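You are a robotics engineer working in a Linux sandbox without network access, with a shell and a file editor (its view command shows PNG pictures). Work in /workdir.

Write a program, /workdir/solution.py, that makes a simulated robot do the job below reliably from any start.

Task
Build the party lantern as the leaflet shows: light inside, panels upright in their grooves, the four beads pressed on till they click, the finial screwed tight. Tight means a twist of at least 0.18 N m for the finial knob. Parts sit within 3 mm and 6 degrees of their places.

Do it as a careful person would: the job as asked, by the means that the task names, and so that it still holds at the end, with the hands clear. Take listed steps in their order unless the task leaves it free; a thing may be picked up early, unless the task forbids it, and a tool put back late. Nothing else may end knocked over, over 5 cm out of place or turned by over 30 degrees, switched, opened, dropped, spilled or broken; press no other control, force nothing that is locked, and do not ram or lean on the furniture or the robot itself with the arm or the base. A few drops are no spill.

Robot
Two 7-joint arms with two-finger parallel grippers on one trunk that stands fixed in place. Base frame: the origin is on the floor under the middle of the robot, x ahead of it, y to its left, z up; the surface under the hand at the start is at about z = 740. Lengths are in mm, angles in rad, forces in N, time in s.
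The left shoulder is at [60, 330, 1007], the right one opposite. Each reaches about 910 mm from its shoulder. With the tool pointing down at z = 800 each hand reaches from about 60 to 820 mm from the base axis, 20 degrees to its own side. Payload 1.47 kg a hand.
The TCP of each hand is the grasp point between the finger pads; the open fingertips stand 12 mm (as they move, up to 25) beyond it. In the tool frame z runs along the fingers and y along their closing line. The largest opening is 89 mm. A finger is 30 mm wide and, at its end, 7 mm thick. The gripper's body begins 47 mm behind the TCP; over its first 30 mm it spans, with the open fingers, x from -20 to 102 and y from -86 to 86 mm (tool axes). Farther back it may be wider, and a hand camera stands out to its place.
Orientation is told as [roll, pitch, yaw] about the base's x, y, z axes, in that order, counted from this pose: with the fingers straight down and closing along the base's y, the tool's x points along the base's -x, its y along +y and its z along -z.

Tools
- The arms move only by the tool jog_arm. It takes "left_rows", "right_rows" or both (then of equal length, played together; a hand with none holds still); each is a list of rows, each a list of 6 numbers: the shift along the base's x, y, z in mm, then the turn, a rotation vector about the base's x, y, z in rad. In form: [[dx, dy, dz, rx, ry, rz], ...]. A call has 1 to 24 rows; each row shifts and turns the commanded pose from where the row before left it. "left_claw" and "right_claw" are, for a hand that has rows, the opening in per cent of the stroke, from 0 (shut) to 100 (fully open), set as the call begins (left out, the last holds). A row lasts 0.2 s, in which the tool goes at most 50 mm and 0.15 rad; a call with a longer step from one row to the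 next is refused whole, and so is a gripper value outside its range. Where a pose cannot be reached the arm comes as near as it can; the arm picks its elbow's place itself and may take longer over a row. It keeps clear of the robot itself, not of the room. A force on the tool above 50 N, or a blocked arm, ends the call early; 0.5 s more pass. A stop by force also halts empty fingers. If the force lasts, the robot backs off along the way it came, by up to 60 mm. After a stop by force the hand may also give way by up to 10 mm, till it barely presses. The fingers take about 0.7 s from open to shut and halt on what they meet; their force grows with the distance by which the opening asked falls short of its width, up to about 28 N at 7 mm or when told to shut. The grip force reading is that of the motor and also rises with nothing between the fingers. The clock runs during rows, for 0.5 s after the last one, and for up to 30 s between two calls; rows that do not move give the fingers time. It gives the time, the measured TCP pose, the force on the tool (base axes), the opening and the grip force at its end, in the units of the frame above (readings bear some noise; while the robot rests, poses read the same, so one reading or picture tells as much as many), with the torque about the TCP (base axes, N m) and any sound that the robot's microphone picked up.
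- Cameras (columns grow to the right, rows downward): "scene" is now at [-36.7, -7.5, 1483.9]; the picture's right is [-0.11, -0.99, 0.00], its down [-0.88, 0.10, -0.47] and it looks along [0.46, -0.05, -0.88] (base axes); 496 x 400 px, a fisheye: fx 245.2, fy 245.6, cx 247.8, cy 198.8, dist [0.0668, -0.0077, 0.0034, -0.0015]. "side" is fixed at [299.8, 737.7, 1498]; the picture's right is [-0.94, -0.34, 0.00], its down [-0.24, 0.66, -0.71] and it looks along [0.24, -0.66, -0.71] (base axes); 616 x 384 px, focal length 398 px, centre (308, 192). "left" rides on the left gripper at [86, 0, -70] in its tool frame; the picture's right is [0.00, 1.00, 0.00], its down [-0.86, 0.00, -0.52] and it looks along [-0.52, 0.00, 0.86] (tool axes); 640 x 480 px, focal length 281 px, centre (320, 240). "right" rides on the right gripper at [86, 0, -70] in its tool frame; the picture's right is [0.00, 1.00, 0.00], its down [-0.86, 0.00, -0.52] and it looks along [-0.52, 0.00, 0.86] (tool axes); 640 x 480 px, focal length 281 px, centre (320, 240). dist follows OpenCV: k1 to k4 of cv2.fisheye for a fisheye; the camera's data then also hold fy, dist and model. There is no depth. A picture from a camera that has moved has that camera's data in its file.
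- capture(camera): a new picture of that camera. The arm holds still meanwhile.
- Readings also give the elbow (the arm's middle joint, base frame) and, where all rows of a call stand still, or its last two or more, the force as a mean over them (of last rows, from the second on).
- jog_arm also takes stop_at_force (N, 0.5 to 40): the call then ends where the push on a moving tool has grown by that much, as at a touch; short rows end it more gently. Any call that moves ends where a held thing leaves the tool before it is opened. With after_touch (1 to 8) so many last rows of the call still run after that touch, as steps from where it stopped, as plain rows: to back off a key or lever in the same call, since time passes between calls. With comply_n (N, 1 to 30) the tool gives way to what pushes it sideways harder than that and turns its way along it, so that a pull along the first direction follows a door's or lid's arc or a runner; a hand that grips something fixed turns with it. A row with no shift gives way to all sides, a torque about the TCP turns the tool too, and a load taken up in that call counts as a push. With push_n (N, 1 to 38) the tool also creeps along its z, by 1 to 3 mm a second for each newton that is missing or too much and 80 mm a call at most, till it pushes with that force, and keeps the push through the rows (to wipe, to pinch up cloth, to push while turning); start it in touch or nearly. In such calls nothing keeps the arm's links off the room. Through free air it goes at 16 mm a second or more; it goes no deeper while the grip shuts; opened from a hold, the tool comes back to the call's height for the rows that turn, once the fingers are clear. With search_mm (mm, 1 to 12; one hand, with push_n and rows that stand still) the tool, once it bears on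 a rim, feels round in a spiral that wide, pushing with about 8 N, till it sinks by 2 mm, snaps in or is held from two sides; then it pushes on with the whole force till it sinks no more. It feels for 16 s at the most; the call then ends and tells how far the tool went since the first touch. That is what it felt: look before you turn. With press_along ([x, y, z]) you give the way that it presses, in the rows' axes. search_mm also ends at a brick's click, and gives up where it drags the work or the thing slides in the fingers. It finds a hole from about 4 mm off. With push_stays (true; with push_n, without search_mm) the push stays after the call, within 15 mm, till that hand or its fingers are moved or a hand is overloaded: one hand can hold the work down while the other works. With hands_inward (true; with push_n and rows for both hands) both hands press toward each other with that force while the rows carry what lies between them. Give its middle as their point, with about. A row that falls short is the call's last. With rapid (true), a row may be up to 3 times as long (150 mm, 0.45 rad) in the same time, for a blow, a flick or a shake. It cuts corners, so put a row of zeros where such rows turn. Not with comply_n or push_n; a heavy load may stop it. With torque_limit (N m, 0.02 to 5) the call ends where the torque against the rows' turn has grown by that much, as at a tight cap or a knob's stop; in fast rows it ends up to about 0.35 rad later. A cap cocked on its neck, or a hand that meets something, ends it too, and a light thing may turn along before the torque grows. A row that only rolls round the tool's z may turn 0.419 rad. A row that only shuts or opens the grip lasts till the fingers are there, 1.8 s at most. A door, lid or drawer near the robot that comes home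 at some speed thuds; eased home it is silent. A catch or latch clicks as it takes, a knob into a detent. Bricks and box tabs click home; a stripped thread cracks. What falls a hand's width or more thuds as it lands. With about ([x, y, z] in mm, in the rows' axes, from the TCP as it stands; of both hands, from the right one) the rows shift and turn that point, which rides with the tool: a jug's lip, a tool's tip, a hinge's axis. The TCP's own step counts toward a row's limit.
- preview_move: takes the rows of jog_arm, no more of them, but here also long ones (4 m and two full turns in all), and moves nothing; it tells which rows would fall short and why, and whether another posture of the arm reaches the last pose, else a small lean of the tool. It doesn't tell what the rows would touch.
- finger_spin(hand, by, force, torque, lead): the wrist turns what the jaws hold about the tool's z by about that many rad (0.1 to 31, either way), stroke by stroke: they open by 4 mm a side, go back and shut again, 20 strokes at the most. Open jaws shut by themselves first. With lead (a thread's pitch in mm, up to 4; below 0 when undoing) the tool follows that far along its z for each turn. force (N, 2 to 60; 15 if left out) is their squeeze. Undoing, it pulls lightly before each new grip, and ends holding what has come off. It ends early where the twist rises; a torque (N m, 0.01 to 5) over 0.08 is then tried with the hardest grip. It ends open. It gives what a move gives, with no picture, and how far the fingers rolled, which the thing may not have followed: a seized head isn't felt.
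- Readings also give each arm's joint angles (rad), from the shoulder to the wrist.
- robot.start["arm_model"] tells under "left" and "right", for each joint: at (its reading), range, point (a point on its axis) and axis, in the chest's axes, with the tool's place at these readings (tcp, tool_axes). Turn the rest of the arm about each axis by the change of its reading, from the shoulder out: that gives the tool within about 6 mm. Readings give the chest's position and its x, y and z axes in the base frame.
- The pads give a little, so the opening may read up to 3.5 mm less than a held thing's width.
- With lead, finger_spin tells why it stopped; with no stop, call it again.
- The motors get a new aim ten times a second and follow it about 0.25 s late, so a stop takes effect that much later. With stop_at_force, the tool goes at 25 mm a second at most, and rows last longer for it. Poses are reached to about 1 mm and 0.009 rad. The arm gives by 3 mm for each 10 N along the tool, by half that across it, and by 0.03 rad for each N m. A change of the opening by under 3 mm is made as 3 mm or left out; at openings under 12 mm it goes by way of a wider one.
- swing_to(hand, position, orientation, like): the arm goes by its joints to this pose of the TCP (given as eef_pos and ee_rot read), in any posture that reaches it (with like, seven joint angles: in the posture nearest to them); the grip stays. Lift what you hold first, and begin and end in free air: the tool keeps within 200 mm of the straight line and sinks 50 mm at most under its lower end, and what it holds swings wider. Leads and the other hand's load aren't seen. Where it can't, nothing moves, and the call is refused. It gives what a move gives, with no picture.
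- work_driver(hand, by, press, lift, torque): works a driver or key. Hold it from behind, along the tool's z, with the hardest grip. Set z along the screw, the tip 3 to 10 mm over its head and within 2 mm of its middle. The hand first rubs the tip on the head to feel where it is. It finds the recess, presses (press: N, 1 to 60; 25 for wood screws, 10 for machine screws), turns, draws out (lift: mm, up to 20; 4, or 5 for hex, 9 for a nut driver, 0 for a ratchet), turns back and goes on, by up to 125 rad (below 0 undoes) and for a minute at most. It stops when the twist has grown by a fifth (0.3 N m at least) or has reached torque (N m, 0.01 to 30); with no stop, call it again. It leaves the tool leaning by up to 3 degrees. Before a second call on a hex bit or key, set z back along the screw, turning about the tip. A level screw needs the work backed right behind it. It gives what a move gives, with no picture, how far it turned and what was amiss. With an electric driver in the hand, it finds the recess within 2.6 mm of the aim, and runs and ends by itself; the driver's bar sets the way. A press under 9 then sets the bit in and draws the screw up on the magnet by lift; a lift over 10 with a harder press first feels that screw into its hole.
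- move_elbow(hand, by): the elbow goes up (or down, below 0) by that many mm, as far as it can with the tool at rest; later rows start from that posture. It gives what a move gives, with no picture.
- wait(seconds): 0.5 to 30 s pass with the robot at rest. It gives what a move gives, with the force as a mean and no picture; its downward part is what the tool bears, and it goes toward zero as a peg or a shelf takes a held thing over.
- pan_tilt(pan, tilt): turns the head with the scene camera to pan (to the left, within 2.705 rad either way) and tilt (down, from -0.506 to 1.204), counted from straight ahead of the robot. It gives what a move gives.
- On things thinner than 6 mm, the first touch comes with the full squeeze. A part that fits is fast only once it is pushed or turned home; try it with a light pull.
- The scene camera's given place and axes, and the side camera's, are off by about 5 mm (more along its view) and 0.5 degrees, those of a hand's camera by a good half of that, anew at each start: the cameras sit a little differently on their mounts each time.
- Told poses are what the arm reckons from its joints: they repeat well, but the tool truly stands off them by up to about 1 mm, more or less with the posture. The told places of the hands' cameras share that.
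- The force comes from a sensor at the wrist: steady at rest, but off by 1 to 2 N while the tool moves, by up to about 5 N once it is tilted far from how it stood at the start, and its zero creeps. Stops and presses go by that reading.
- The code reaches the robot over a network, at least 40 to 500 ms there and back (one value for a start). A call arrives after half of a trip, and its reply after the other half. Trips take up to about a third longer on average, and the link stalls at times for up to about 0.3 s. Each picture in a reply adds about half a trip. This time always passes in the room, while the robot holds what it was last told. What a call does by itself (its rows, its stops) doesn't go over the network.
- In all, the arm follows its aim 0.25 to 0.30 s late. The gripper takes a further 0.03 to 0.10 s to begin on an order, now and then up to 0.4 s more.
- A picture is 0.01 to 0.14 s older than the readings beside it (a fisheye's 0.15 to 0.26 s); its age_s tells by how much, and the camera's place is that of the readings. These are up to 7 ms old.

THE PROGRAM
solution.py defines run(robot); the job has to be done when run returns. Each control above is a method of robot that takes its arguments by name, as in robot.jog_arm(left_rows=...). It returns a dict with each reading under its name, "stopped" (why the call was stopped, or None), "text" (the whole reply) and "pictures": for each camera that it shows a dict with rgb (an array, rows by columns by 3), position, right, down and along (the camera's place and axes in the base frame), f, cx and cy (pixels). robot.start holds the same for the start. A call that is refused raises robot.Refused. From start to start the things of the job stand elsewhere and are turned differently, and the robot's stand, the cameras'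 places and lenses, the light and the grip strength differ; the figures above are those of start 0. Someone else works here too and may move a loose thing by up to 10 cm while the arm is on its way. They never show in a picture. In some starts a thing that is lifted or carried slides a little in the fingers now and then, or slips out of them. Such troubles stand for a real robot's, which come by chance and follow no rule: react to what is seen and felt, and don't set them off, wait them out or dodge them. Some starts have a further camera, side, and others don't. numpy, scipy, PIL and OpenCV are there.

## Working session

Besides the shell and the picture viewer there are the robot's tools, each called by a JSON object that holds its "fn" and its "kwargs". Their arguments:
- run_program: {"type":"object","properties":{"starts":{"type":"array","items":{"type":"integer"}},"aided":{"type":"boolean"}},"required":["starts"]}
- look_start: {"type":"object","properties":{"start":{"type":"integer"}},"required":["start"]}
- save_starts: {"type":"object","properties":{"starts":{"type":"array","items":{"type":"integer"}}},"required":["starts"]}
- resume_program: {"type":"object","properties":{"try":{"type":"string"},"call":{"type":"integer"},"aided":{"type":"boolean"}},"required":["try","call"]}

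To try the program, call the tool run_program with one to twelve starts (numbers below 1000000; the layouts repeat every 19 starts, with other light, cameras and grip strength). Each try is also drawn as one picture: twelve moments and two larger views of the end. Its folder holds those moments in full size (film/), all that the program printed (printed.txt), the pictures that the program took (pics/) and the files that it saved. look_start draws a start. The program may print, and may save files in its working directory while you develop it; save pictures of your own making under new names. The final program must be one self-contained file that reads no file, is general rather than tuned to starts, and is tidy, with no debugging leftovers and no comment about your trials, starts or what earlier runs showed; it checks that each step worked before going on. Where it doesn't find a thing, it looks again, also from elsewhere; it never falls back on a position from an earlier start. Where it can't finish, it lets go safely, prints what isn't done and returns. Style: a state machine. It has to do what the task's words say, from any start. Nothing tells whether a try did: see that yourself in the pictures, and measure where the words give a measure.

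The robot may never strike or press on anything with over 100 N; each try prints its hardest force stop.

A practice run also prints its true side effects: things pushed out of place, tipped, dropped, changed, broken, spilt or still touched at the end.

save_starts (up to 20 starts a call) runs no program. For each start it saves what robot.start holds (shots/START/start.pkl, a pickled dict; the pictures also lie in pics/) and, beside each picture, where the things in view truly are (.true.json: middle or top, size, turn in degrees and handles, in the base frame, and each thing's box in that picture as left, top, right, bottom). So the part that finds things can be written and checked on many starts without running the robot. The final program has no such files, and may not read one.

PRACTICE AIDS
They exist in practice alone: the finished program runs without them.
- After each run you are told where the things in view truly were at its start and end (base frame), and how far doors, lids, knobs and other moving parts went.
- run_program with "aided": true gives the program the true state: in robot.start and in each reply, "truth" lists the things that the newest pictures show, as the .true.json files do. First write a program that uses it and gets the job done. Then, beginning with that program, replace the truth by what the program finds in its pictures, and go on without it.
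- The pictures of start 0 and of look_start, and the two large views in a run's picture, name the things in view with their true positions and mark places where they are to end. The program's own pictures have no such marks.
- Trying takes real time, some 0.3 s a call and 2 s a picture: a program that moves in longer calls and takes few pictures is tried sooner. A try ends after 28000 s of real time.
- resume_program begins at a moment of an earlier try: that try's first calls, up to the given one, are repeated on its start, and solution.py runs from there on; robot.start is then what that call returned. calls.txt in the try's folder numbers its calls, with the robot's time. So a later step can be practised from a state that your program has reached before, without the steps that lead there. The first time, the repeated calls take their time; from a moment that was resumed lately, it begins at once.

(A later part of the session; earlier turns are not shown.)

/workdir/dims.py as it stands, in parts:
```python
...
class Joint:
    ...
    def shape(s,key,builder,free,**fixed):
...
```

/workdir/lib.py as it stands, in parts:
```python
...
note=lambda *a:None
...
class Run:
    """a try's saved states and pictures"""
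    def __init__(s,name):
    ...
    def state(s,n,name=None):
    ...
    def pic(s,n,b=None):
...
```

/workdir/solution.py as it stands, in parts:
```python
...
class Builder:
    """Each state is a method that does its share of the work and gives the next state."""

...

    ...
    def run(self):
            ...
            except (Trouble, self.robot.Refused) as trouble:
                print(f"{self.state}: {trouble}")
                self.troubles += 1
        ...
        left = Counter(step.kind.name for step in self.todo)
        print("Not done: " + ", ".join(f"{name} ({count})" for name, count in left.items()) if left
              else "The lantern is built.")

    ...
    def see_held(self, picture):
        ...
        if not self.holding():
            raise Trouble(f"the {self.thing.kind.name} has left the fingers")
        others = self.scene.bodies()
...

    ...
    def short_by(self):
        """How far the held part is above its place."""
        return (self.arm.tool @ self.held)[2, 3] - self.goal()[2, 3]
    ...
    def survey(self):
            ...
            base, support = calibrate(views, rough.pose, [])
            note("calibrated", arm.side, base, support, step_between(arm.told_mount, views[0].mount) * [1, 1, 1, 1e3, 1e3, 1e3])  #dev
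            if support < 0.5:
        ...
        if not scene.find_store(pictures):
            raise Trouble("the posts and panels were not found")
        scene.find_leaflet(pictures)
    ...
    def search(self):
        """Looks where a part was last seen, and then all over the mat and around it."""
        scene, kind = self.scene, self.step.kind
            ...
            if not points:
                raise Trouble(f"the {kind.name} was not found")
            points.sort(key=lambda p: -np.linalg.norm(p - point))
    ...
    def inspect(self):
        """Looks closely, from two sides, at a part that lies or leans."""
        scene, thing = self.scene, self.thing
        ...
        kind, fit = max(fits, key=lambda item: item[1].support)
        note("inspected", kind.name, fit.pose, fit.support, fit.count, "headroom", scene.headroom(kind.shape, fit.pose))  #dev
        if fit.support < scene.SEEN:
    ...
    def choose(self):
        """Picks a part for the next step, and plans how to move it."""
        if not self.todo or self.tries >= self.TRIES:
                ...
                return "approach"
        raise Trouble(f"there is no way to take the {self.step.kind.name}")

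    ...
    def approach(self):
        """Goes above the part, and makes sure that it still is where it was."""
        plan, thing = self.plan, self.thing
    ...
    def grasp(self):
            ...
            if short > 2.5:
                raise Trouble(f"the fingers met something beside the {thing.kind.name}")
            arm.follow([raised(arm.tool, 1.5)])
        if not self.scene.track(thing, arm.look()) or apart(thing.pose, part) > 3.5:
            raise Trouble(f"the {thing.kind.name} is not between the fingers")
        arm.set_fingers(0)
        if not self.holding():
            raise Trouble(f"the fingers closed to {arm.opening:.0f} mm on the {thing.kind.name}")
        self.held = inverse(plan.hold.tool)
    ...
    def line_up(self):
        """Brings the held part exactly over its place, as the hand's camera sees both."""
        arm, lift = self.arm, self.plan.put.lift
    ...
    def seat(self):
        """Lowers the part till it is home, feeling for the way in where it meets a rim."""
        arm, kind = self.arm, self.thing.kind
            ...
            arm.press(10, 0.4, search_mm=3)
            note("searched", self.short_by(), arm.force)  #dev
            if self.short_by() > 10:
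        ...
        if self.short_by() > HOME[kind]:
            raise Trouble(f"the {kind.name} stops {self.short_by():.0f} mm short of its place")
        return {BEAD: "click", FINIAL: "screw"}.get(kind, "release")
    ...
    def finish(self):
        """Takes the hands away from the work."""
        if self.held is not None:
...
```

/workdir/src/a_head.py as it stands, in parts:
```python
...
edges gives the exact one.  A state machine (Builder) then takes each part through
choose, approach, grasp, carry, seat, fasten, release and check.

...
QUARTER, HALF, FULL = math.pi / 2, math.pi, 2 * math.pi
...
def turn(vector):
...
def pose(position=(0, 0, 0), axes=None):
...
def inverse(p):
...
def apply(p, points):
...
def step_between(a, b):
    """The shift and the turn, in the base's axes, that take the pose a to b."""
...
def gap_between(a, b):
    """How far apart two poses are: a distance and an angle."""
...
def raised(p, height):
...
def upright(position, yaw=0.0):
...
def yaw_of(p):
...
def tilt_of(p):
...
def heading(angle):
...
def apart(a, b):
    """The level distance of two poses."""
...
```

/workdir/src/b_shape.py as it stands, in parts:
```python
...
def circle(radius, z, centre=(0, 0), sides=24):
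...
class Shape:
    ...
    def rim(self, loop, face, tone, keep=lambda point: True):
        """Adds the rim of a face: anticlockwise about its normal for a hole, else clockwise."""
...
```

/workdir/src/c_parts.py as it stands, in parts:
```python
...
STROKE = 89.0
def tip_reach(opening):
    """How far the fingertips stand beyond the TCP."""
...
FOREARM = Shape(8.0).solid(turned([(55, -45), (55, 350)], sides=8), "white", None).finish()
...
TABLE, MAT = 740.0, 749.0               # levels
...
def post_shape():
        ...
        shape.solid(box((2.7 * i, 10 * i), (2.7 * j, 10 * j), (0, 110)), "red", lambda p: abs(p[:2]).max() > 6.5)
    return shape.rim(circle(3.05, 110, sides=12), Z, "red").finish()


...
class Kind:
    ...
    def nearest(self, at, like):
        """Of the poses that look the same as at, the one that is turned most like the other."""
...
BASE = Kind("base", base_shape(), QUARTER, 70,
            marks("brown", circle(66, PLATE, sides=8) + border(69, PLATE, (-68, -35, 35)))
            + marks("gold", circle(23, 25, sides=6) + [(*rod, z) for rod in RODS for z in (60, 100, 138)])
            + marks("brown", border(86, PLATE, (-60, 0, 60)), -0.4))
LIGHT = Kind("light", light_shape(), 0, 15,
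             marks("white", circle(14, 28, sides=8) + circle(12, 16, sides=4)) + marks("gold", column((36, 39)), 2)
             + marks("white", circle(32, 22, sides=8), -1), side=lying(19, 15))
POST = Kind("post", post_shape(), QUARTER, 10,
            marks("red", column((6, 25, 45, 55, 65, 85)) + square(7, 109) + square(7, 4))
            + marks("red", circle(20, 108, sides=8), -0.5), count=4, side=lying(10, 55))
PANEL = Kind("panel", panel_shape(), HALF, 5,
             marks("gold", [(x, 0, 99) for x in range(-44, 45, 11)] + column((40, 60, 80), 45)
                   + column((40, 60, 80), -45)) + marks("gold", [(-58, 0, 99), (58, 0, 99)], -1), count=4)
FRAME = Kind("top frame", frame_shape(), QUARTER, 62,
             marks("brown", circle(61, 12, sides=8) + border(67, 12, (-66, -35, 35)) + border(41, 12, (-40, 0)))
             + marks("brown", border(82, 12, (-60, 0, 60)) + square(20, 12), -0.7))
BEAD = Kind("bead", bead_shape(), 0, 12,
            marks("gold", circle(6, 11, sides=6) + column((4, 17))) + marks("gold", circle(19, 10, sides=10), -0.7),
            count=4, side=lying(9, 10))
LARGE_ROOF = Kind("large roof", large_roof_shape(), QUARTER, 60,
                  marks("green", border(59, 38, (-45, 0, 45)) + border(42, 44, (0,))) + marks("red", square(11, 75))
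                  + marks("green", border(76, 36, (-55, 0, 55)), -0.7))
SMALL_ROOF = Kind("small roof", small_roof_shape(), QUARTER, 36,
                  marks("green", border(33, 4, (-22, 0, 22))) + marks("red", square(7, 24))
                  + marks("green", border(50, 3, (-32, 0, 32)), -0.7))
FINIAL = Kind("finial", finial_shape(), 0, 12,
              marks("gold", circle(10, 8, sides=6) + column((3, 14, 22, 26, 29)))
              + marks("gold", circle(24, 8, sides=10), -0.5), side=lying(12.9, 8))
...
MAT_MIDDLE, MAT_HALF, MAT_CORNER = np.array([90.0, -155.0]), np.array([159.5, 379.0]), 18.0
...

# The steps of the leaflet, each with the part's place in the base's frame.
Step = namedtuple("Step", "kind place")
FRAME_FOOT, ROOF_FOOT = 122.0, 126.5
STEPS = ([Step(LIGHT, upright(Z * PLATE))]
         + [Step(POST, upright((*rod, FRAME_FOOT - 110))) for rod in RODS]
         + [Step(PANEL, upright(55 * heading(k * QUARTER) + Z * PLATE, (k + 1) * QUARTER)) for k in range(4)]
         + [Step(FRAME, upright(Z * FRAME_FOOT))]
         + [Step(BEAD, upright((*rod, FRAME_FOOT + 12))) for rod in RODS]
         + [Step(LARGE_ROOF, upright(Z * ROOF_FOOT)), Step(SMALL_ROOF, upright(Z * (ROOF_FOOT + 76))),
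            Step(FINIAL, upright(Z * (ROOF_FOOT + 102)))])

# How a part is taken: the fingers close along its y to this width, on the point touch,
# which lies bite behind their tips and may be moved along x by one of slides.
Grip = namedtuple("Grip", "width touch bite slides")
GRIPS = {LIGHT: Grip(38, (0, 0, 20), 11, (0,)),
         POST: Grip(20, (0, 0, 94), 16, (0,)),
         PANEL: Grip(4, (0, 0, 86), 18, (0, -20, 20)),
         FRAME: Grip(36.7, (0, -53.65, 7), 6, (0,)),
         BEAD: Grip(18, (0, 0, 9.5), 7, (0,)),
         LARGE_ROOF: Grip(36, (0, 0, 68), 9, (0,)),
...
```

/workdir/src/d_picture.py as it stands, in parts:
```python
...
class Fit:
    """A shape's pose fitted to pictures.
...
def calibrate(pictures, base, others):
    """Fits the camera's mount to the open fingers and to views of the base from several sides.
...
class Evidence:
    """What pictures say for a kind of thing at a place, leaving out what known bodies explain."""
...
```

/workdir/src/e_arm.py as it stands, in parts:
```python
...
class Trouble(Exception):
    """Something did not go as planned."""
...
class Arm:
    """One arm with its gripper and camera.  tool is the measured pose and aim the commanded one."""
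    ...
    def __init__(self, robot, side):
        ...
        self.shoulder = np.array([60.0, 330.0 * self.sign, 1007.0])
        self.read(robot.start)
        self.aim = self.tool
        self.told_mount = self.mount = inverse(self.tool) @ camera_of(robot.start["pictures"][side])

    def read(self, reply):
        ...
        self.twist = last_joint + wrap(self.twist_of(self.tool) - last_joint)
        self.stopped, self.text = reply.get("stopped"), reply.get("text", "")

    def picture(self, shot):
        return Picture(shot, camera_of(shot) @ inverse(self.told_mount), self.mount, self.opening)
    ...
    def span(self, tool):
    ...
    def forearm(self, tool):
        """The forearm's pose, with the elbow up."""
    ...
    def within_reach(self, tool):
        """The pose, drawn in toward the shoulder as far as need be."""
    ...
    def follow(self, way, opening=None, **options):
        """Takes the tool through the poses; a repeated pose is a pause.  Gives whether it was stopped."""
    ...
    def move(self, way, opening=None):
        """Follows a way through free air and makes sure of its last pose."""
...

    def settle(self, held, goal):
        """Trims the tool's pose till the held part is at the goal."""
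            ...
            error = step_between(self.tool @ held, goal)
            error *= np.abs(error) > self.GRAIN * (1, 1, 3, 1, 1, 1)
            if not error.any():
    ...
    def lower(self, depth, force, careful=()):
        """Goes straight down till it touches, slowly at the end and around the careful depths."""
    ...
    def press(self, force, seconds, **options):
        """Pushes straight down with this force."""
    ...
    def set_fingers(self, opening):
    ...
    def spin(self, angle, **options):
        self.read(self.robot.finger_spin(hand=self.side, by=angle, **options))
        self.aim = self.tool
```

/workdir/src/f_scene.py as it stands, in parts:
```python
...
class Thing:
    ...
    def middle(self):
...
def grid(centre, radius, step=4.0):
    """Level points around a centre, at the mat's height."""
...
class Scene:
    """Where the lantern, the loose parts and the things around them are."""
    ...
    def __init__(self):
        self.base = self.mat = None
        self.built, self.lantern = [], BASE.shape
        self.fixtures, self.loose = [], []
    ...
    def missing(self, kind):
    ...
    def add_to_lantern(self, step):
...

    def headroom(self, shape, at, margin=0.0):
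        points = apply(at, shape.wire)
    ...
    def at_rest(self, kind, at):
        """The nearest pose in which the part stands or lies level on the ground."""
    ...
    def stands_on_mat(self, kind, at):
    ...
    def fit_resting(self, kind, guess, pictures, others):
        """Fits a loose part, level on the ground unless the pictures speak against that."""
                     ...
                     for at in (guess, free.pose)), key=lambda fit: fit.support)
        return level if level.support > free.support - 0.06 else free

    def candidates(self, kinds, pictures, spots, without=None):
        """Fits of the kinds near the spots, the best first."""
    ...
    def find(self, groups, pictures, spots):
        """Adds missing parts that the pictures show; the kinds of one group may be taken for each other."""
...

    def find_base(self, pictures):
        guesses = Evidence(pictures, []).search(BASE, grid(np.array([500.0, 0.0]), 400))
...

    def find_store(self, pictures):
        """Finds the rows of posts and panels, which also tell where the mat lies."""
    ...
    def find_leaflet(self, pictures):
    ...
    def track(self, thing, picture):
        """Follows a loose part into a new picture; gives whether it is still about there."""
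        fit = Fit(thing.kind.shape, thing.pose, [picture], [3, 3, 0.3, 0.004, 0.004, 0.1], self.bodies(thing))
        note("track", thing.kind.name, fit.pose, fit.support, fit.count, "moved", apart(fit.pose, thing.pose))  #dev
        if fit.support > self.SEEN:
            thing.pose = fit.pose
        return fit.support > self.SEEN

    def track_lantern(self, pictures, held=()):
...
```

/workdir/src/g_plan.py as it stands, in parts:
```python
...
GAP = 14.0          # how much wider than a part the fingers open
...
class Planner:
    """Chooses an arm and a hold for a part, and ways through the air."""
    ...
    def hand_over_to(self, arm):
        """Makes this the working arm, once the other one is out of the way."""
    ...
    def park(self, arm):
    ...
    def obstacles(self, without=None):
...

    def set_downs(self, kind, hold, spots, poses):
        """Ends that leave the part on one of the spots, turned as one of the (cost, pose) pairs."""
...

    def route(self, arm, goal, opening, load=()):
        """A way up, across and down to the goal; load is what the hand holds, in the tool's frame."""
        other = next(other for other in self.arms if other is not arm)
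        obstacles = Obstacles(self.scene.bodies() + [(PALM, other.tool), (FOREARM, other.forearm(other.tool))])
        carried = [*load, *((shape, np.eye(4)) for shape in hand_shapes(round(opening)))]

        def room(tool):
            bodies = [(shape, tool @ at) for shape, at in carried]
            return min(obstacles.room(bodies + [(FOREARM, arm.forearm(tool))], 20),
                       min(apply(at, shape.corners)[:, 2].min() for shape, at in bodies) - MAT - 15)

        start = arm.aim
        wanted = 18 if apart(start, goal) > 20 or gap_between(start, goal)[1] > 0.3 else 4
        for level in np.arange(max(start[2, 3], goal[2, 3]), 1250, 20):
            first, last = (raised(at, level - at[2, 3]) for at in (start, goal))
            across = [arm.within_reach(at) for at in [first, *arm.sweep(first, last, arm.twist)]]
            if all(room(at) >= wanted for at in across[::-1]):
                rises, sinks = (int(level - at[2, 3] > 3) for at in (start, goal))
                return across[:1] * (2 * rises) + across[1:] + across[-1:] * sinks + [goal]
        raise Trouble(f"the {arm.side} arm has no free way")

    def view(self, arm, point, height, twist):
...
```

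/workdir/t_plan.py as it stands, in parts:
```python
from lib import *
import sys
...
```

View /workdir/v/m.png

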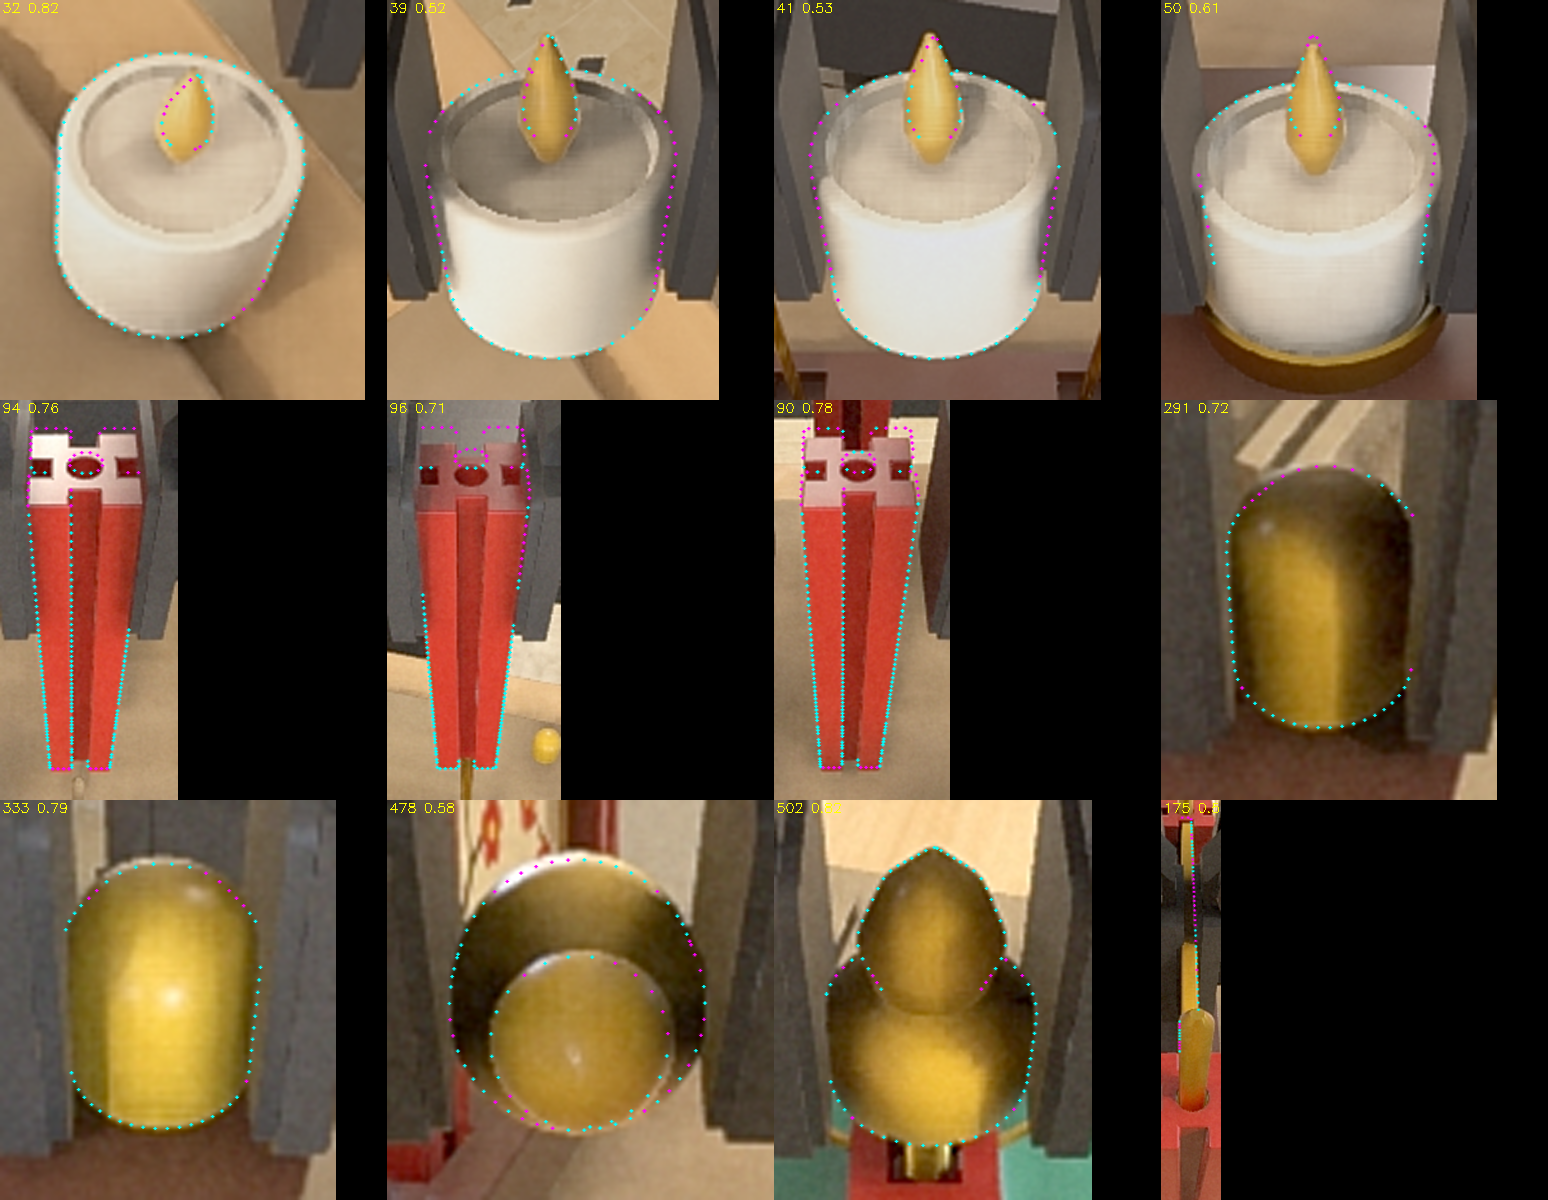

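```bash
cd /workdir && grep -m1 "heard" runs/010_start12/log.txt | sed 's/.*KEYS//' | cut -c1-400; grep -m1 "finger_spin" runs/010_start12/log.txt | sed 's/.*KEYS//' | cut -c1-400; grep -m1 "first touch" runs/010_start12/log.txt | sed 's/.*TEXT//' | cut -c1-500
python3 - <<'E'
p='src/c_parts.py'; s=open(p).read()
s=s.replace('''    return shape.rim(circle(3.05, 110, sides=12), Z, "red").finish()
''','''    for k in range(4):
        side = upright((0, 0, 0), k * QUARTER)
        for left in (-10, 2.7):
            face = apply(side, [(10, left, 0), (10, left, 110), (10, left + 7.3, 110), (10, left + 7.3, 0)])
            shape.rim(face, side[:3, 0], "red", lambda p: abs(p[2] - 55) > 54.9)
    return shape.rim(circle(3.05, 110, sides=12), Z, "red").finish()
''')
s=s.replace("FRAME_FOOT + 12))","FRAME_FOOT + 12.7))")
s=s.replace('''# The steps of the leaflet, each with the part's place in the base's frame.
''','''# The steps of the leaflet, each with the part's place in the base's frame, and for each
# kind the heights above its place at which it passes a rim; the first has to be met exactly.
''')
s=s.replace('''ROOF_FOOT + 102)))])
''','''ROOF_FOOT + 102)))])
RIMS = {LIGHT: (5.6,), POST: (134, 8), PANEL: (102, 126), FRAME: (24,), BEAD: (11, 6), LARGE_ROOF: (7.5,),
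        SMALL_ROOF: (34, 20, 14), FINIAL: (8,)}
''')
open(p,'w').write(s)

p='src/e_arm.py'; s=open(p).read()
s=s.replace('''        self.read(robot.start)
        self.aim = self.tool
''','''        self.load, self.clicked = [], False     # load: the held shape, with its pose in the tool's frame
        self.read(robot.start)
        self.aim = self.tool
''')
s=s.replace('''reply.get("text", "")
''','''reply.get("text", "")
        self.clicked |= any(sound in str(reply.get("heard")) for sound in ("snap", "click"))
''')
s=s.replace("def settle(self, held, goal):","def settle(self, held, goal, slack):").replace("self.GRAIN * (1, 1, 3, 1, 1, 1)","self.GRAIN * (1, 1, 3, 1, 1, 1) * slack")
open(p,'w').write(s)

p='src/f_scene.py'; s=open(p).read()
s=s.replace('''        return level if level.support > free.support - 0.06 else free
''','''        if level.support < free.support - 0.06:
            return free
        level.pose = self.at_rest(kind, level.pose)
        return level
''')
a=s.index("    def find_base("); b=s.index("    def find_store(")
s=s[:a]+'''    def find_lantern(self, pictures, radius, held=()):
        """Seeks the lantern around its last place by the widest part on its top."""
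        kind, place = [(BASE, np.eye(4)), *(step for step in self.built if step.kind in (FRAME, LARGE_ROOF))][-1]
        others, spots = [*self.bodies()[1:], *held], grid(self.base[:3, 3], radius) + place[:3, 3]
        fits = [Fit(self.lantern, BASE.nearest(at @ inverse(place), self.base), pictures,
                    [8, 8, 4, 0.01, 0.01, 0.1], others, reaches=(12, 8, 5, 3, 2))
                for at in Evidence(pictures, others).search(kind, spots, 0.2, 4)]
        note("find lantern", *[item for fit in fits for item in (fit.pose, fit.support)])  #dev
        best = max(fits, key=lambda fit: fit.support, default=None)
        if best is None or best.support < self.FOUND:
            return False
        self.base = upright((*best.pose[:2, 3], MAT), yaw_of(best.pose))
        return True

'''+s[b:]
s=s.replace('''        self.base = self.mat = None
''','''        self.base, self.mat = upright((500, 0, MAT)), None
''')
s=s.replace('''[3, 3, 0.3, 0.004, 0.004, 0.1], self.bodies(thing))''','''[3, 3, 0.4, 0.001, 0.001, 0.1], self.bodies(thing))''')
s=s.replace('''            thing.pose = fit.pose
        return fit.support > self.SEEN
''','''            thing.pose = raised(fit.pose, thing.pose[2, 3] - fit.pose[2, 3])
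        return fit.support > self.SEEN

    def fit_held(self, shape, held, touch, picture):
        """Fits a part in the fingers; it may have slid there, or swung about the point of touch."""
        tool, others = picture.tool, self.bodies()
        best = Fit(shape, tool @ held, [picture], [1.0, 0.4, 1.0, 0.004, 1e-4, 0.004], others, tool[:3, :3],
                   (6, 4, 3, 2))
        needed, pivot = best.support + 0.1, tool @ pose(Z * touch)
        note("held", inverse(tool) @ best.pose, best.support, best.count)  #dev
        for slide in (0, 6, 14) if needed < 0.9 else ():
            for swing in (0, -0.2, 0.2):
                guess = raised(pivot, -slide) @ pose(axes=turn(Y * swing)) @ inverse(pivot) @ tool @ held
                fit = Fit(shape, guess, [picture], [4, 0.6, 4, 0.02, 0.15, 0.02], others, tool[:3, :3])
                if fit.support > needed and fit.count > 0.6 * best.count:
                    best, needed = fit, fit.support
                    note("slid", inverse(tool) @ best.pose, best.support, best.count)  #dev
        return best
''')
open(p,'w').write(s)

p='src/g_plan.py'; s=open(p).read()
s=s.replace('''    def route(self, arm, goal, opening, load=()):
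        """A way up, across and down to the goal; load is what the hand holds, in the tool's frame."""''','''    def route(self, arm, goal, opening):
        """A way up, across and down to the goal; a long one passes higher than the lantern's top."""''')
s=s.replace("carried = [*load,","carried = [*arm.load,")
s=s.replace('''
        def room(tool):
            bodies = [(shape, tool @ at) for shape, at in carried]
            return min(obstacles.room(bodies + [(FOREARM, arm.forearm(tool))], 20),
                       min(apply(at, shape.corners)[:, 2].min() for shape, at in bodies) - MAT - 15)

        start = arm.aim
        wanted = 18 if apart(start, goal) > 20 or gap_between(start, goal)[1] > 0.3 else 4
''','''        start = arm.aim
        floor = MAT + (self.scene.lantern.high[2] if apart(start, goal) > 130 else 15)
        wanted = 18 if apart(start, goal) > 20 or gap_between(start, goal)[1] > 0.3 else 4

        def room(tool):
            bodies = [(shape, tool @ at) for shape, at in carried]
            above = min(apply(at, shape.corners)[:, 2].min() for shape, at in bodies) - floor
            return above if above < wanted else obstacles.room(bodies + [(FOREARM, arm.forearm(tool))], 20)

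''')
open(p,'w').write(s)
E
cat > src/h_build.py <<'E'


# ------------------------------------------------------------------ the state machine

class Builder:
    """Each state is a method that does its share of the work and gives the next state."""

    TRIES = 10          # for each part
    HOME = 2.5          # how near a part has to be to its place
    TWIST = 0.25        # N m, for the finial

    def __init__(self, robot):
        self.robot, self.scene = robot, Scene()
        self.arms = [Arm(robot, "left"), Arm(robot, "right")]
        self.planner = Planner(self.scene, self.arms)
        self.state, self.todo, self.tries = "begin", list(STEPS), 0
        self.unmeasured, self.views = list(self.arms), []
        self.thing = self.plan = self.lost_at = None
        self.afterwards = None

    def run(self):
        while self.state:
            mark(self)  #dev
            try:
                self.state = getattr(self, self.state)()
            except (Trouble, self.robot.Refused) as trouble:
                print(f"{self.state}: {trouble}")
                note("TROUBLE", trouble)  #dev
                self.tries += 1
                self.state = "recover" if self.tries < self.TRIES + 4 and self.state != "finish" else None
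        left = Counter(step.kind.name for step in self.todo)
        print("Not done: " + ", ".join(f"{name} ({count})" for name, count in left.items()) if left
              else "The lantern is built.")

    # ---- helpers

    @property
    def arm(self):
        return self.planner.working

    @property
    def step(self):
        return self.todo[0]

    @property
    def width(self):
        return GRIPS[self.thing.kind].width

    @property
    def held(self):
        """The held part's pose in the tool's frame, or None."""
        return self.plan.arm.load[0][1] if self.plan and self.plan.arm.load else None

    @held.setter
    def held(self, at):
        self.plan.arm.load = [] if at is None else [(self.thing.kind.shape, at)]

    def travel(self, arm, goal, opening=None):
        self.planner.hand_over_to(arm)
        arm.move(self.planner.route(arm, goal, max(arm.opening, opening or 0)), opening)

    def look_at(self, point, height, twist=None, arm=None):
        if arm is None:
            arm = min((arm for arm in self.arms if not arm.load),
                      key=lambda a: np.linalg.norm(point - a.shoulder) - 150 * (a is self.arm))
        if twist is None:
            twist = float(np.clip(arm.twist, -2, 2))
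        self.travel(arm, self.planner.view(arm, point, height, twist), STROKE)
        return arm.look()

    def look_again(self, point, height):
        """Looks at the point from another side."""
        return self.look_at(point, height, self.arm.twist - math.copysign(1.6, self.arm.twist), self.arm)

    def seek(self, pictures, centre, radius):
        self.scene.find(([LARGE_ROOF], [FRAME], [SMALL_ROOF], [LIGHT], [POST], [FINIAL, BEAD]), pictures,
                        self.scene.spots(centre, radius))

    def lose(self, thing):
        self.lost_at = thing.middle
        self.scene.loose.remove(thing)
        return "choose"

    def holding(self):
        return abs(self.plan.arm.opening - self.width) < min(5.0, 0.6 * self.width)

    def see_held(self):
        """Takes a picture, and measures in it how the part sits in the fingers."""
        if not self.holding():
            raise Trouble(f"the {self.thing.kind.name} has left the fingers")
        picture = self.arm.look()
        fit = self.scene.fit_held(self.thing.kind.shape, self.held, tip_reach(self.width) - 8, picture)
        if fit.support > 0.35:
            held, planned = inverse(picture.tool) @ fit.pose, inverse(self.plan.hold.tool)
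            self.held = pose(held[:3, 3], planned[:3, :3]) if gap_between(held, planned)[1] < 0.02 else held
        return picture

    def sees_lantern(self, picture):
        """Measures where the lantern stands, which may have been pushed."""
        scene, held = self.scene, [(shape, picture.tool @ at) for shape, at in self.arm.load]
        return scene.track_lantern([picture], held) or (scene.find_lantern([picture], 130, held)
                                                        and scene.track_lantern([picture], held))

    def goal(self):
        """The pose in which the part is to be left."""
        if not self.plan.seats:
            return self.plan.put.part
        depth = RIMS[self.thing.kind][0]
        entry = self.scene.base @ raised(self.step.place, depth)
        return self.thing.kind.nearest(upright(entry[:3, 3] - Z * depth, yaw_of(entry)), self.plan.put.part)

    def short_by(self):
        """How far the held part is above its place."""
        return (self.plan.arm.tool @ self.held)[2, 3] - self.goal()[2, 3]

    def let_go(self):
        """Opens the fingers and lifts them off the part."""
        arm, thing = self.arm, self.thing
        thing.pose, thing.sure, self.held = arm.tool @ self.held, False, None
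        self.scene.loose.append(thing)
        arm.set_fingers(self.width + GAP)
        arm.move([raised(arm.aim, 15), arm.within_reach(raised(arm.aim, 55))])

    # ---- states: finding

    def begin(self):
        """Finds the base in the first pictures, or else by looking over the table."""
        if self.scene.find_lantern([arm.picture(self.robot.start["pictures"][arm.side]) for arm in self.arms], 400):
            return "measure"
        self.afterwards = "measure"
        return "relocate"

    def relocate(self):
        """Looks for the lantern from above, further and further from its last place."""
        scene = self.scene
        for shift in ((0, 0), (-90, 90), (-90, -90), (60, 200), (60, -200), (-150, 300), (-150, -300)):
            point = np.r_[scene.base[:2, 3] + shift, MAT]
            if scene.find_lantern([self.look_at(point, scene.lantern.high[2] + 80)], 400):
                return self.afterwards
        self.tries += 3
        raise Trouble("the lantern is not in view")

    def measure(self):
        """Measures one arm's camera on the base, and has it look over its side of the kit."""
        scene, arm = self.scene, self.unmeasured[0]
        views, side = [], math.copysign(1, arm.twist)
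        for twist in (1.9, 0.3, -1.4):
            views.append(self.look_at(scene.base[:3, 3], 195, side * twist, arm))
        if not scene.find_lantern(views[-1:], 140):
            self.tries, self.afterwards = self.tries + 1, "choose"
            return "relocate"
        base, support = calibrate(views, scene.base, [])
        note("calibrated", arm.side, base, support, step_between(arm.told_mount, views[0].mount) * [1, 1, 1, 1e3, 1e3, 1e3])  #dev
        if support < 0.5:
            raise Trouble("the views of the base don't agree")
        scene.base, arm.mount = base, views[0].mount
        views += [self.look_at(base[:3, 3] + (-60, across * arm.sign, 0), 215, None, arm) for across in (200, 380)]
        self.views += views
        self.unmeasured.remove(arm)
        return "choose"

    def take_stock(self):
        """Finds the mat, the leaflet and the parts in the pictures taken so far."""
        scene = self.scene
        if not scene.find_store(self.views):
            self.views = [self.look_at(scene.base[:3, 3] + 230 * heading(self.tries + k * FULL / 6), 220)
                          for k in range(6)]
            raise Trouble("the posts and panels were not found")
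        scene.find_leaflet(self.views)
        self.seek(self.views, apply(scene.mat, (*MAT_MIDDLE, 0)), 520)
        self.views, self.tries = [], 0
        return "choose"

    def search(self):
        """Looks where a part was last seen, and then all over the mat and around it."""
        scene, kind = self.scene, self.step.kind
        points = [apply(scene.mat, (*(MAT_MIDDLE + (x, y)), 0)) for x in (-130, 110) for y in range(-380, 381, 190)]
        point = np.r_[(self.arm.tool[:3, 3] if self.lost_at is None else self.lost_at)[:2], MAT]
        while True:
            pictures = []
            for look in (self.look_at, self.look_again):
                pictures.append(look(point, 165))
                self.seek(pictures, point, 260)
                if any(thing.kind is kind for thing in scene.loose):
                    self.lost_at = None
                    return "choose"
            if not points:
                self.tries += 4
                raise Trouble(f"the {kind.name} was not found")
            points.sort(key=lambda p: -np.linalg.norm(p - point))
            point = points.pop()

    def inspect(self):
        """Looks closely, from two sides, at a part that lies or leans."""
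        scene, thing = self.scene, self.thing
        point = np.r_[thing.middle[:2], MAT]
        pictures = [self.look_at(point, 90), self.look_again(point, 90)]
        fits = [(thing.kind, scene.fit_resting(thing.kind, thing.pose, pictures, scene.bodies(thing)))]
        if fits[0][1].support < 0.7:
            kinds = [kind for kind in (FINIAL, BEAD) if scene.missing(kind) and thing.kind in (FINIAL, BEAD)]
            fits += scene.candidates({thing.kind, *kinds}, pictures, scene.spots(point, 24), thing)
        kind, fit = max(fits, key=lambda item: item[1].support)
        note("inspected", kind.name, fit.pose, fit.support, fit.count, "headroom", scene.headroom(kind.shape, fit.pose))  #dev
        if fit.support < scene.SEEN:
            self.tries += 1
            return self.lose(thing)
        thing.kind, thing.pose, thing.sure = kind, fit.pose, True
        return "choose"

    def choose(self):
        """Picks a part for the next step, and plans how to move it."""
        if not self.todo or self.tries >= self.TRIES:
            return "finish"
        if self.unmeasured or self.scene.mat is None:
            return "measure" if self.unmeasured else "take_stock"
        planner, place = self.planner, self.step.place
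        things = [thing for thing in self.scene.loose if thing.kind is self.step.kind]
        if not things:
            return "search"
        target = self.scene.base @ place
        things.sort(key=lambda t: (t is not self.thing, tilt_of(t.pose) > 0.5, abs(t.pose[0, 3] - target[0, 3])))
        for self.thing in things:
            if not self.thing.sure:
                return "inspect"
            self.plan = (planner.to_lantern(self.thing, place) or planner.to_its_foot(self.thing)
                         or planner.to_a_better_place(self.thing))
            if self.plan:
                return "approach"
        self.tries += 2
        raise Trouble(f"there is no way to take the {self.step.kind.name}")

    # ---- states: taking

    def approach(self):
        """Goes above the part, and makes sure that it still is where it was."""
        plan, thing = self.plan, self.thing
        self.travel(plan.arm, raised(plan.pick.part, plan.pick.lift) @ plan.hold.tool, self.width + GAP)
        self.tries += 1
        if not self.scene.track(thing, self.arm.look()):
            return self.lose(thing)
        distance, angle = gap_between(thing.kind.nearest(thing.pose, plan.pick.part), plan.pick.part)
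        if distance > 4 or angle > 0.15:
            thing.sure = self.scene.stands_on_mat(thing.kind, thing.pose)
            return "choose"
        return "grasp"

    def grasp(self):
        """Feels down around the part, closes on it and lifts it."""
        arm, plan, thing = self.arm, self.plan, self.thing
        part = thing.kind.nearest(thing.pose, plan.pick.part)
        hover = raised(part, plan.pick.lift) @ plan.hold.tool
        arm.move([raised(hover, -10)])
        if arm.lower(plan.pick.lift - 10, 6):
            if arm.tool[2, 3] > hover[2, 3] - plan.pick.lift + 2.5:
                raise Trouble(f"the fingers met something beside the {thing.kind.name}")
            arm.follow([raised(arm.tool, 1.5)])
        if not self.scene.track(thing, arm.look()) or apart(thing.pose, part) > 3.5:
            raise Trouble(f"the {thing.kind.name} is not between the fingers")
        arm.set_fingers(0)
        if not self.holding():
            raise Trouble(f"the fingers closed to {arm.opening:.0f} mm on the {thing.kind.name}")
        held = inverse(plan.hold.tool)
        held[[0, 2], 3] = (inverse(arm.tool) @ thing.kind.nearest(thing.pose, part))[[0, 2], 3]
        self.held = held
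        self.scene.loose.remove(thing)
        if arm.follow([raised(arm.aim, 12), raised(arm.aim, 28)], stop_at_force=20):
            raise Trouble(f"the {thing.kind.name} did not come up")
        arm.move([hover])
        self.see_held()
        return "carry"

    def carry(self):
        arm = self.plan.arm
        hover = raised(self.goal(), self.plan.put.lift) @ inverse(self.held)
        if self.plan.seats and arm.span(hover) > arm.SPAN + 4:
            return "take_back"
        self.travel(arm, hover)
        return "line_up" if self.plan.seats else "set_down"

    def take_back(self):
        self.plan = self.plan._replace(put=self.plan.pick, seats=False)
        return "carry"

    def set_down(self):
        """Leaves the part on the mat, to be taken again with a better hold."""
        arm, put = self.arm, self.plan.put
        self.see_held()
        arm.move([raised(put.part, put.lift - 10) @ inverse(self.held)])
        if arm.lower(put.lift - 10, 4):
            arm.follow([raised(arm.tool, 1.0)])
        self.let_go()
        self.thing.pose = self.scene.at_rest(self.thing.kind, self.thing.pose)
        return "choose"

    # ---- states: placing

    def line_up(self):
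        """Brings the held part exactly over its place, as the hand's camera sees both."""
        arm = self.arm
        for _ in range(3):
            if not self.sees_lantern(self.see_held()):
                self.tries, self.afterwards = self.tries + 1, "carry"
                return "relocate" if self.tries < self.TRIES else "take_back"
            wanted = raised(self.goal(), self.plan.put.lift)
            error = step_between(arm.tool @ self.held, wanted)
            note("error", error * [1, 1, 1, 1e3, 1e3, 1e3])  #dev
            if np.abs(error[:2]).max() > 12 or np.abs(error[3:]).max() > 0.15:
                self.tries += 1
                return "carry" if self.tries < self.TRIES else "take_back"
            arm.settle(self.held, wanted, 1.0 if self.thing.kind in (POST, PANEL, FINIAL) else 1.4)
            note("settled", step_between(arm.tool @ self.held, wanted) * [1, 1, 1, 1e3, 1e3, 1e3])  #dev
            if np.abs(error[:2]).max() < 2.5 and np.abs(error[3:]).max() < 0.025:
                break
        return "seat"

    def seat(self):
        """Lowers the part till it is home, feeling for the way in where it meets a rim."""
        arm, kind = self.arm, self.thing.kind
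        enough = {BEAD: 9.5, FINIAL: 9.5}.get(kind, self.HOME)
        arm.clicked = False
        for _ in range(4):
            depth = self.short_by()
            arm.lower(depth + 2.5, 6, [depth - rim for rim in RIMS[kind]])
            note("lowered", self.short_by(), arm.force)  #dev
            seen = self.sees_lantern(self.see_held())
            note("seated", self.short_by())  #dev
            if self.short_by() < enough:
                return {BEAD: "click", FINIAL: "screw"}.get(kind, "release")
            if not seen or apart(arm.tool @ self.held, self.goal()) > 4.5:
                break
            arm.press(10, 0.4, search_mm=3)
            note("searched", self.short_by(), arm.force)  #dev
            if self.short_by() > depth - 2 and depth < self.plan.put.lift - 4:
                break
        raise Trouble(f"the {kind.name} stops {self.short_by():.0f} mm short of its place")

    def click(self):
        """Presses the bead on as hard as the fingers can hold it."""
        if not self.arm.clicked:
            self.arm.press(17, 1.6)
            note("pressed", self.short_by(), self.arm.force, self.arm.clicked)  #dev
        if self.short_by() > 5:
            raise Trouble("the bead does not go onto its rod")
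        self.let_go()
        return "check" if self.arm.clicked else "press_home"

    def press_home(self):
        """Presses the bead on with the shut fingertips, harder each time, till it clicks."""
        arm, axes = self.arm, self.arm.aim[:3, :3]
        self.sees_lantern(arm.look())
        top = self.goal()[:3, 3] + Z * BEAD.shape.high[2]
        arm.move([arm.aim, pose(top + Z * 14 - axes[:, 2] * tip_reach(0), axes)], 0)
        arm.lower(16, 4, [8])
        for force in (24, 31, 38):
            if not arm.clicked:
                arm.press(force, 1.6)
                note("pressed", force, arm.tool[2, 3] + axes[2, 2] * tip_reach(0) - top[2], arm.force, arm.clicked)  #dev
        arm.move([raised(arm.aim, 15), arm.within_reach(raised(arm.aim, 55))], self.width + GAP)
        return "check"

    def screw(self):
        for _ in range(6):
            self.arm.spin(31, force=20, torque=self.TWIST, lead=1.25)
            note("spun", self.short_by(), self.arm.force, self.arm.text[-600:].replace("\n", " / "))  #dev
            self.arm.look()
            if self.arm.stopped or self.arm.rolled < 12:
                break
        return "release"

    def release(self):
        self.let_go()
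        return "check"

    def check(self):
        """Looks whether the part sits in its place; if it doesn't, it is taken up again."""
        scene, thing, kind = self.scene, self.thing, self.thing.kind
        picture = self.arm.look() if self.afterwards != "check" else self.look_at(self.goal()[:3, 3], 150)
        self.afterwards = None
        if not self.sees_lantern(picture) and self.tries < self.TRIES:
            self.tries, self.afterwards = self.tries + 1, "check"
            return "relocate"
        place, others = kind.nearest(scene.base @ self.step.place, thing.pose), scene.bodies(thing)
        fit = max((Fit(kind.shape, raised(place, height), [picture], [0.5, 0.5, 3, 0.01, 0.01, 0.02], others)
                   for height in (0, *RIMS[kind])), key=lambda fit: fit.support)
        note("checked", inverse(place) @ fit.pose, fit.support, fit.count)  #dev
        distance, angle = gap_between(place, fit.pose)
        if fit.support < scene.FOUND:
            self.tries += 1
            return "choose"
        if distance > self.HOME + 0.5 or angle > 0.07:
            thing.pose, thing.sure = fit.pose, True
            raise Trouble(f"the {kind.name} is {distance:.0f} mm off its place")
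        scene.loose.remove(thing)
        scene.add_to_lantern(self.todo.pop(0))
        self.tries, self.thing = 0, None
        return "choose"

    # ---- states: trouble and the end

    def recover(self):
        """Gets the hand clear, and goes on from what it finds between its fingers."""
        arm = self.arm
        if arm is None:
            return "choose"
        if self.held is not None:
            self.planner.working = arm = self.plan.arm
            if self.holding():
                over_place = apart(arm.tool @ self.held, self.goal()) < 20
                rise = self.plan.put.lift - self.short_by() if over_place else 30
                if not arm.follow([arm.within_reach(raised(arm.aim, max(rise, 5)))], stop_at_force=15):
                    return "carry" if self.tries < self.TRIES or not self.plan.seats else "take_back"
            self.let_go()
            if self.plan.seats and apart(self.thing.pose, self.goal()) < 20:
                return "check"
            self.lost_at = self.thing.middle
            self.scene.loose.remove(self.thing)
            return "choose"
        if self.thing in self.scene.loose and apart(self.thing.pose, self.scene.base) > 90:
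            self.thing.sure = False
            arm.set_fingers(max(arm.opening, self.width + GAP))
        arm.move([arm.within_reach(raised(arm.aim, np.clip(1000 - arm.aim[2, 3], 5, 70)))])
        return "choose"

    def finish(self):
        """Takes the hands away from the work."""
        for arm in self.arms:
            self.planner.park(arm)


def run(robot):
    Builder(robot).run()
E
sed -i 's/        self.read(self.robot.finger_spin(hand=self.side, by=angle, \*\*options))/        reply = self.robot.finger_spin(hand=self.side, by=angle, **options)\n        self.read(reply)\n        self.rolled = reply["fingers rolled"]/' src/e_arm.py
cat > t1.py <<'E'
from lib import *
import builtins
for name in ('010_start12','010_start9'):
  r=Run(name)
  log=open(r.dir+'/log.txt').read()
  for n in [int(x) for x in _re.findall(r'\n(\d+) capture[^\n]*\n(?: +TRUTH[^\n]*\n)? +held',log)]:
    b=r.state(n); th=b.thing
    if th.kind not in (POST,PANEL,BEAD): continue
    p=r.pic(n); held=inverse(b.plan.hold.tool)
    f=b.scene.fit_held(th.kind.shape,held,16,p); e=step_between(held,inverse(p.tool)@f.pose)
    print('%d %s %.1f %.1f %.1f r%.0f s%.2f'%(n,th.kind.name[:2],*e[:3],e[4]*1e3,f.support),end=' | ')
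  print()
E
sed -i 's/^from lib import \*/from lib import *\nimport re as _re/' t1.py; python3 t1.py
```

```text
 {'left_mean force': [-3.31, 1.56, 13.64], 'right_mean force': [0.16, 0.0, -0.39], "left joints allow a turn about the tool's z of": [1.92, -4.538], 'heard': 'snap'}
 {'left_mean force': [-0.05, 0.36, -0.4], 'right_mean force': [0.27, 0.18, -0.56], 'fingers rolled': 17.279, 'strokes': 7}
 left joints allow a turn about the tool's z of: [3.491, -3.316] / the left tool went since the first touch: [-2.1, 0.6, -79.7] KEYS {'left_mean force': [-0.98, 0.22, 1.25], 'right_mean force': [0.28, -0.09, 0.01], "left joints allow a turn about the tool's z of": [3.491, -3.316], 'the left tool went since the first touch': [-2.1, 0.6, -79.7]}
65 po 0.4 0.3 0.2 r0 s0.83 | 67 po 0.3 0.3 0.2 r0 s0.85 | 71 po 0.1 0.3 0.3 r0 s0.86 | 75 po 0.2 0.2 0.1 r0 s0.84 | 80 po 0.3 0.1 -0.3 r0 s0.84 | 94 po -0.1 -0.4 -0.1 r0 s0.78 | 96 po 0.1 -0.4 1.4 r15 s0.84 | 103 po 3.5 -0.5 15.4 r39 s0.86 | 117 po 0.3 -0.6 0.2 r0 s0.73 | 119 po 0.1 -0.7 0.7 r0 s0.87 | 125 po 2.8 -0.8 0.6 r34 s0.92 | 139 po 0.8 -0.8 0.7 r0 s0.91 | 141 po 1.2 -0.7 0.4 r0 s0.95 | 144 po 1.3 -0.7 0.3 r0 s0.94 | 149 po 0.8 -0.5 0.7 r0 s0.95 | 164 pa 1.3 -0.0 0.3 r-0 s0.89 | 167 pa 1.2 -0.2 0.4 r0 s0.93 | 172 pa 1.2 -0.1 0.4 r0 s0.90 | 175 pa -0.0 0.1 0.1 r-0 s0.88 | 189 pa -2.9 -0.8 8.9 r41 s0.90 | 191 pa -3.2 -0.4 11.1 r45 s0.85 | 195 pa -3.2 -0.4 11.0 r45 s0.85 | 198 pa -3.3 -0.4 11.1 r38 s0.85 | 203 pa -17.8 1.5 -3.6 r-217 s0.58 | 217 pa 1.4 -0.2 7.5 r16 s0.88 | 220 pa 1.1 -0.3 0.2 r-0 s0.85 | 224 pa -0.0 0.1 0.1 r-0 s0.80 | 238 pa -11.7 -0.4 4.6 r-73 s0.93 | 240 pa -0.4 -0.1 0.4 r0 s0.78 | 245 pa 13.3 -0.0 3.9 r128 s0.83 | 285 be -0.0 0.1 0.4 r-0 s0.72 | 287 be 0.1 0.2 0.1 r0 s0.64 | 291 be 0.2 -0.4 0.1 r0 s0.73 | 295 be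 -3.6 1.6 8.3 r33 s0.62 | 315 be 1.9 0.1 1.1 r0 s0.76 | 317 be 1.9 0.0 1.2 r0 s0.84 | 321 be 2.0 0.0 1.2 r0 s0.78 | 324 be 1.9 0.1 1.3 r0 s0.80 | 329 be 2.0 0.0 1.1 r0 s0.75 | 333 be -2.9 -0.1 -1.4 r-268 s0.80 | 349 be 0.5 0.0 0.8 r0 s0.80 | 351 be 0.5 -0.1 0.9 r0 s0.86 | 357 be 0.6 -0.1 0.9 r0 s0.81 | 361 be -1.5 -0.1 -1.7 r0 s0.80 | 377 be 0.3 0.0 -0.9 r40 s0.80 | 379 be -0.3 0.1 -0.1 r0 s0.84 | 384 be -0.3 0.1 -0.1 r0 s0.83 | 388 be -0.3 0.1 -0.1 r0 s0.84 | 392 be -0.3 0.1 -0.0 r0 s0.84 | 396 be -1.3 0.0 -1.5 r0 s0.78 | 
55 po 0.4 0.8 -0.0 r0 s0.74 | 57 po 0.6 0.7 -0.2 r0 s0.77 | 60 po 0.5 0.8 -0.2 r0 s0.72 | 65 po -0.0 0.3 -0.8 r0 s0.73 | 79 po 0.0 0.6 -0.3 r0 s0.77 | 81 po -0.0 0.7 -0.3 r0 s0.73 | 88 po 3.2 0.2 16.8 r44 s0.86 | 102 po 0.1 0.7 -0.6 r0 s0.77 | 104 po -0.2 0.7 -0.4 r0 s0.72 | 109 po -0.1 0.7 -0.5 r0 s0.74 | 115 po -0.3 0.1 -0.3 r0 s0.78 | 129 po -1.7 1.0 5.2 r-23 s0.82 | 131 po 0.5 0.7 -0.4 r0 s0.72 | 134 po 0.4 0.6 -0.3 r0 s0.72 | 138 po 0.2 0.2 0.1 r0 s0.74 | 153 pa 1.0 0.3 1.0 r0 s0.91 | 156 pa 1.2 0.2 1.1 r-0 s0.83 | 162 pa 0.3 -0.1 1.1 r0 s0.84 | 177 pa 2.2 -1.0 22.0 r77 s0.81 | 179 pa 1.4 -0.4 21.5 r15 s0.83 | 182 pa 1.4 -0.2 21.5 r16 s0.82 | 187 pa -0.2 0.2 -0.4 r-0 s0.48 | 201 pa 0.3 0.4 0.2 r0 s0.88 | 204 pa 0.4 0.1 0.3 r0 s0.88 | 206 pa -0.0 -0.1 0.3 r-0 s0.81 | 221 pa -0.1 -0.0 0.4 r0 s0.77 | 223 pa -1.1 0.2 10.2 r39 s0.79 | 227 pa 0.1 -0.1 0.4 r0 s0.78 | 
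```

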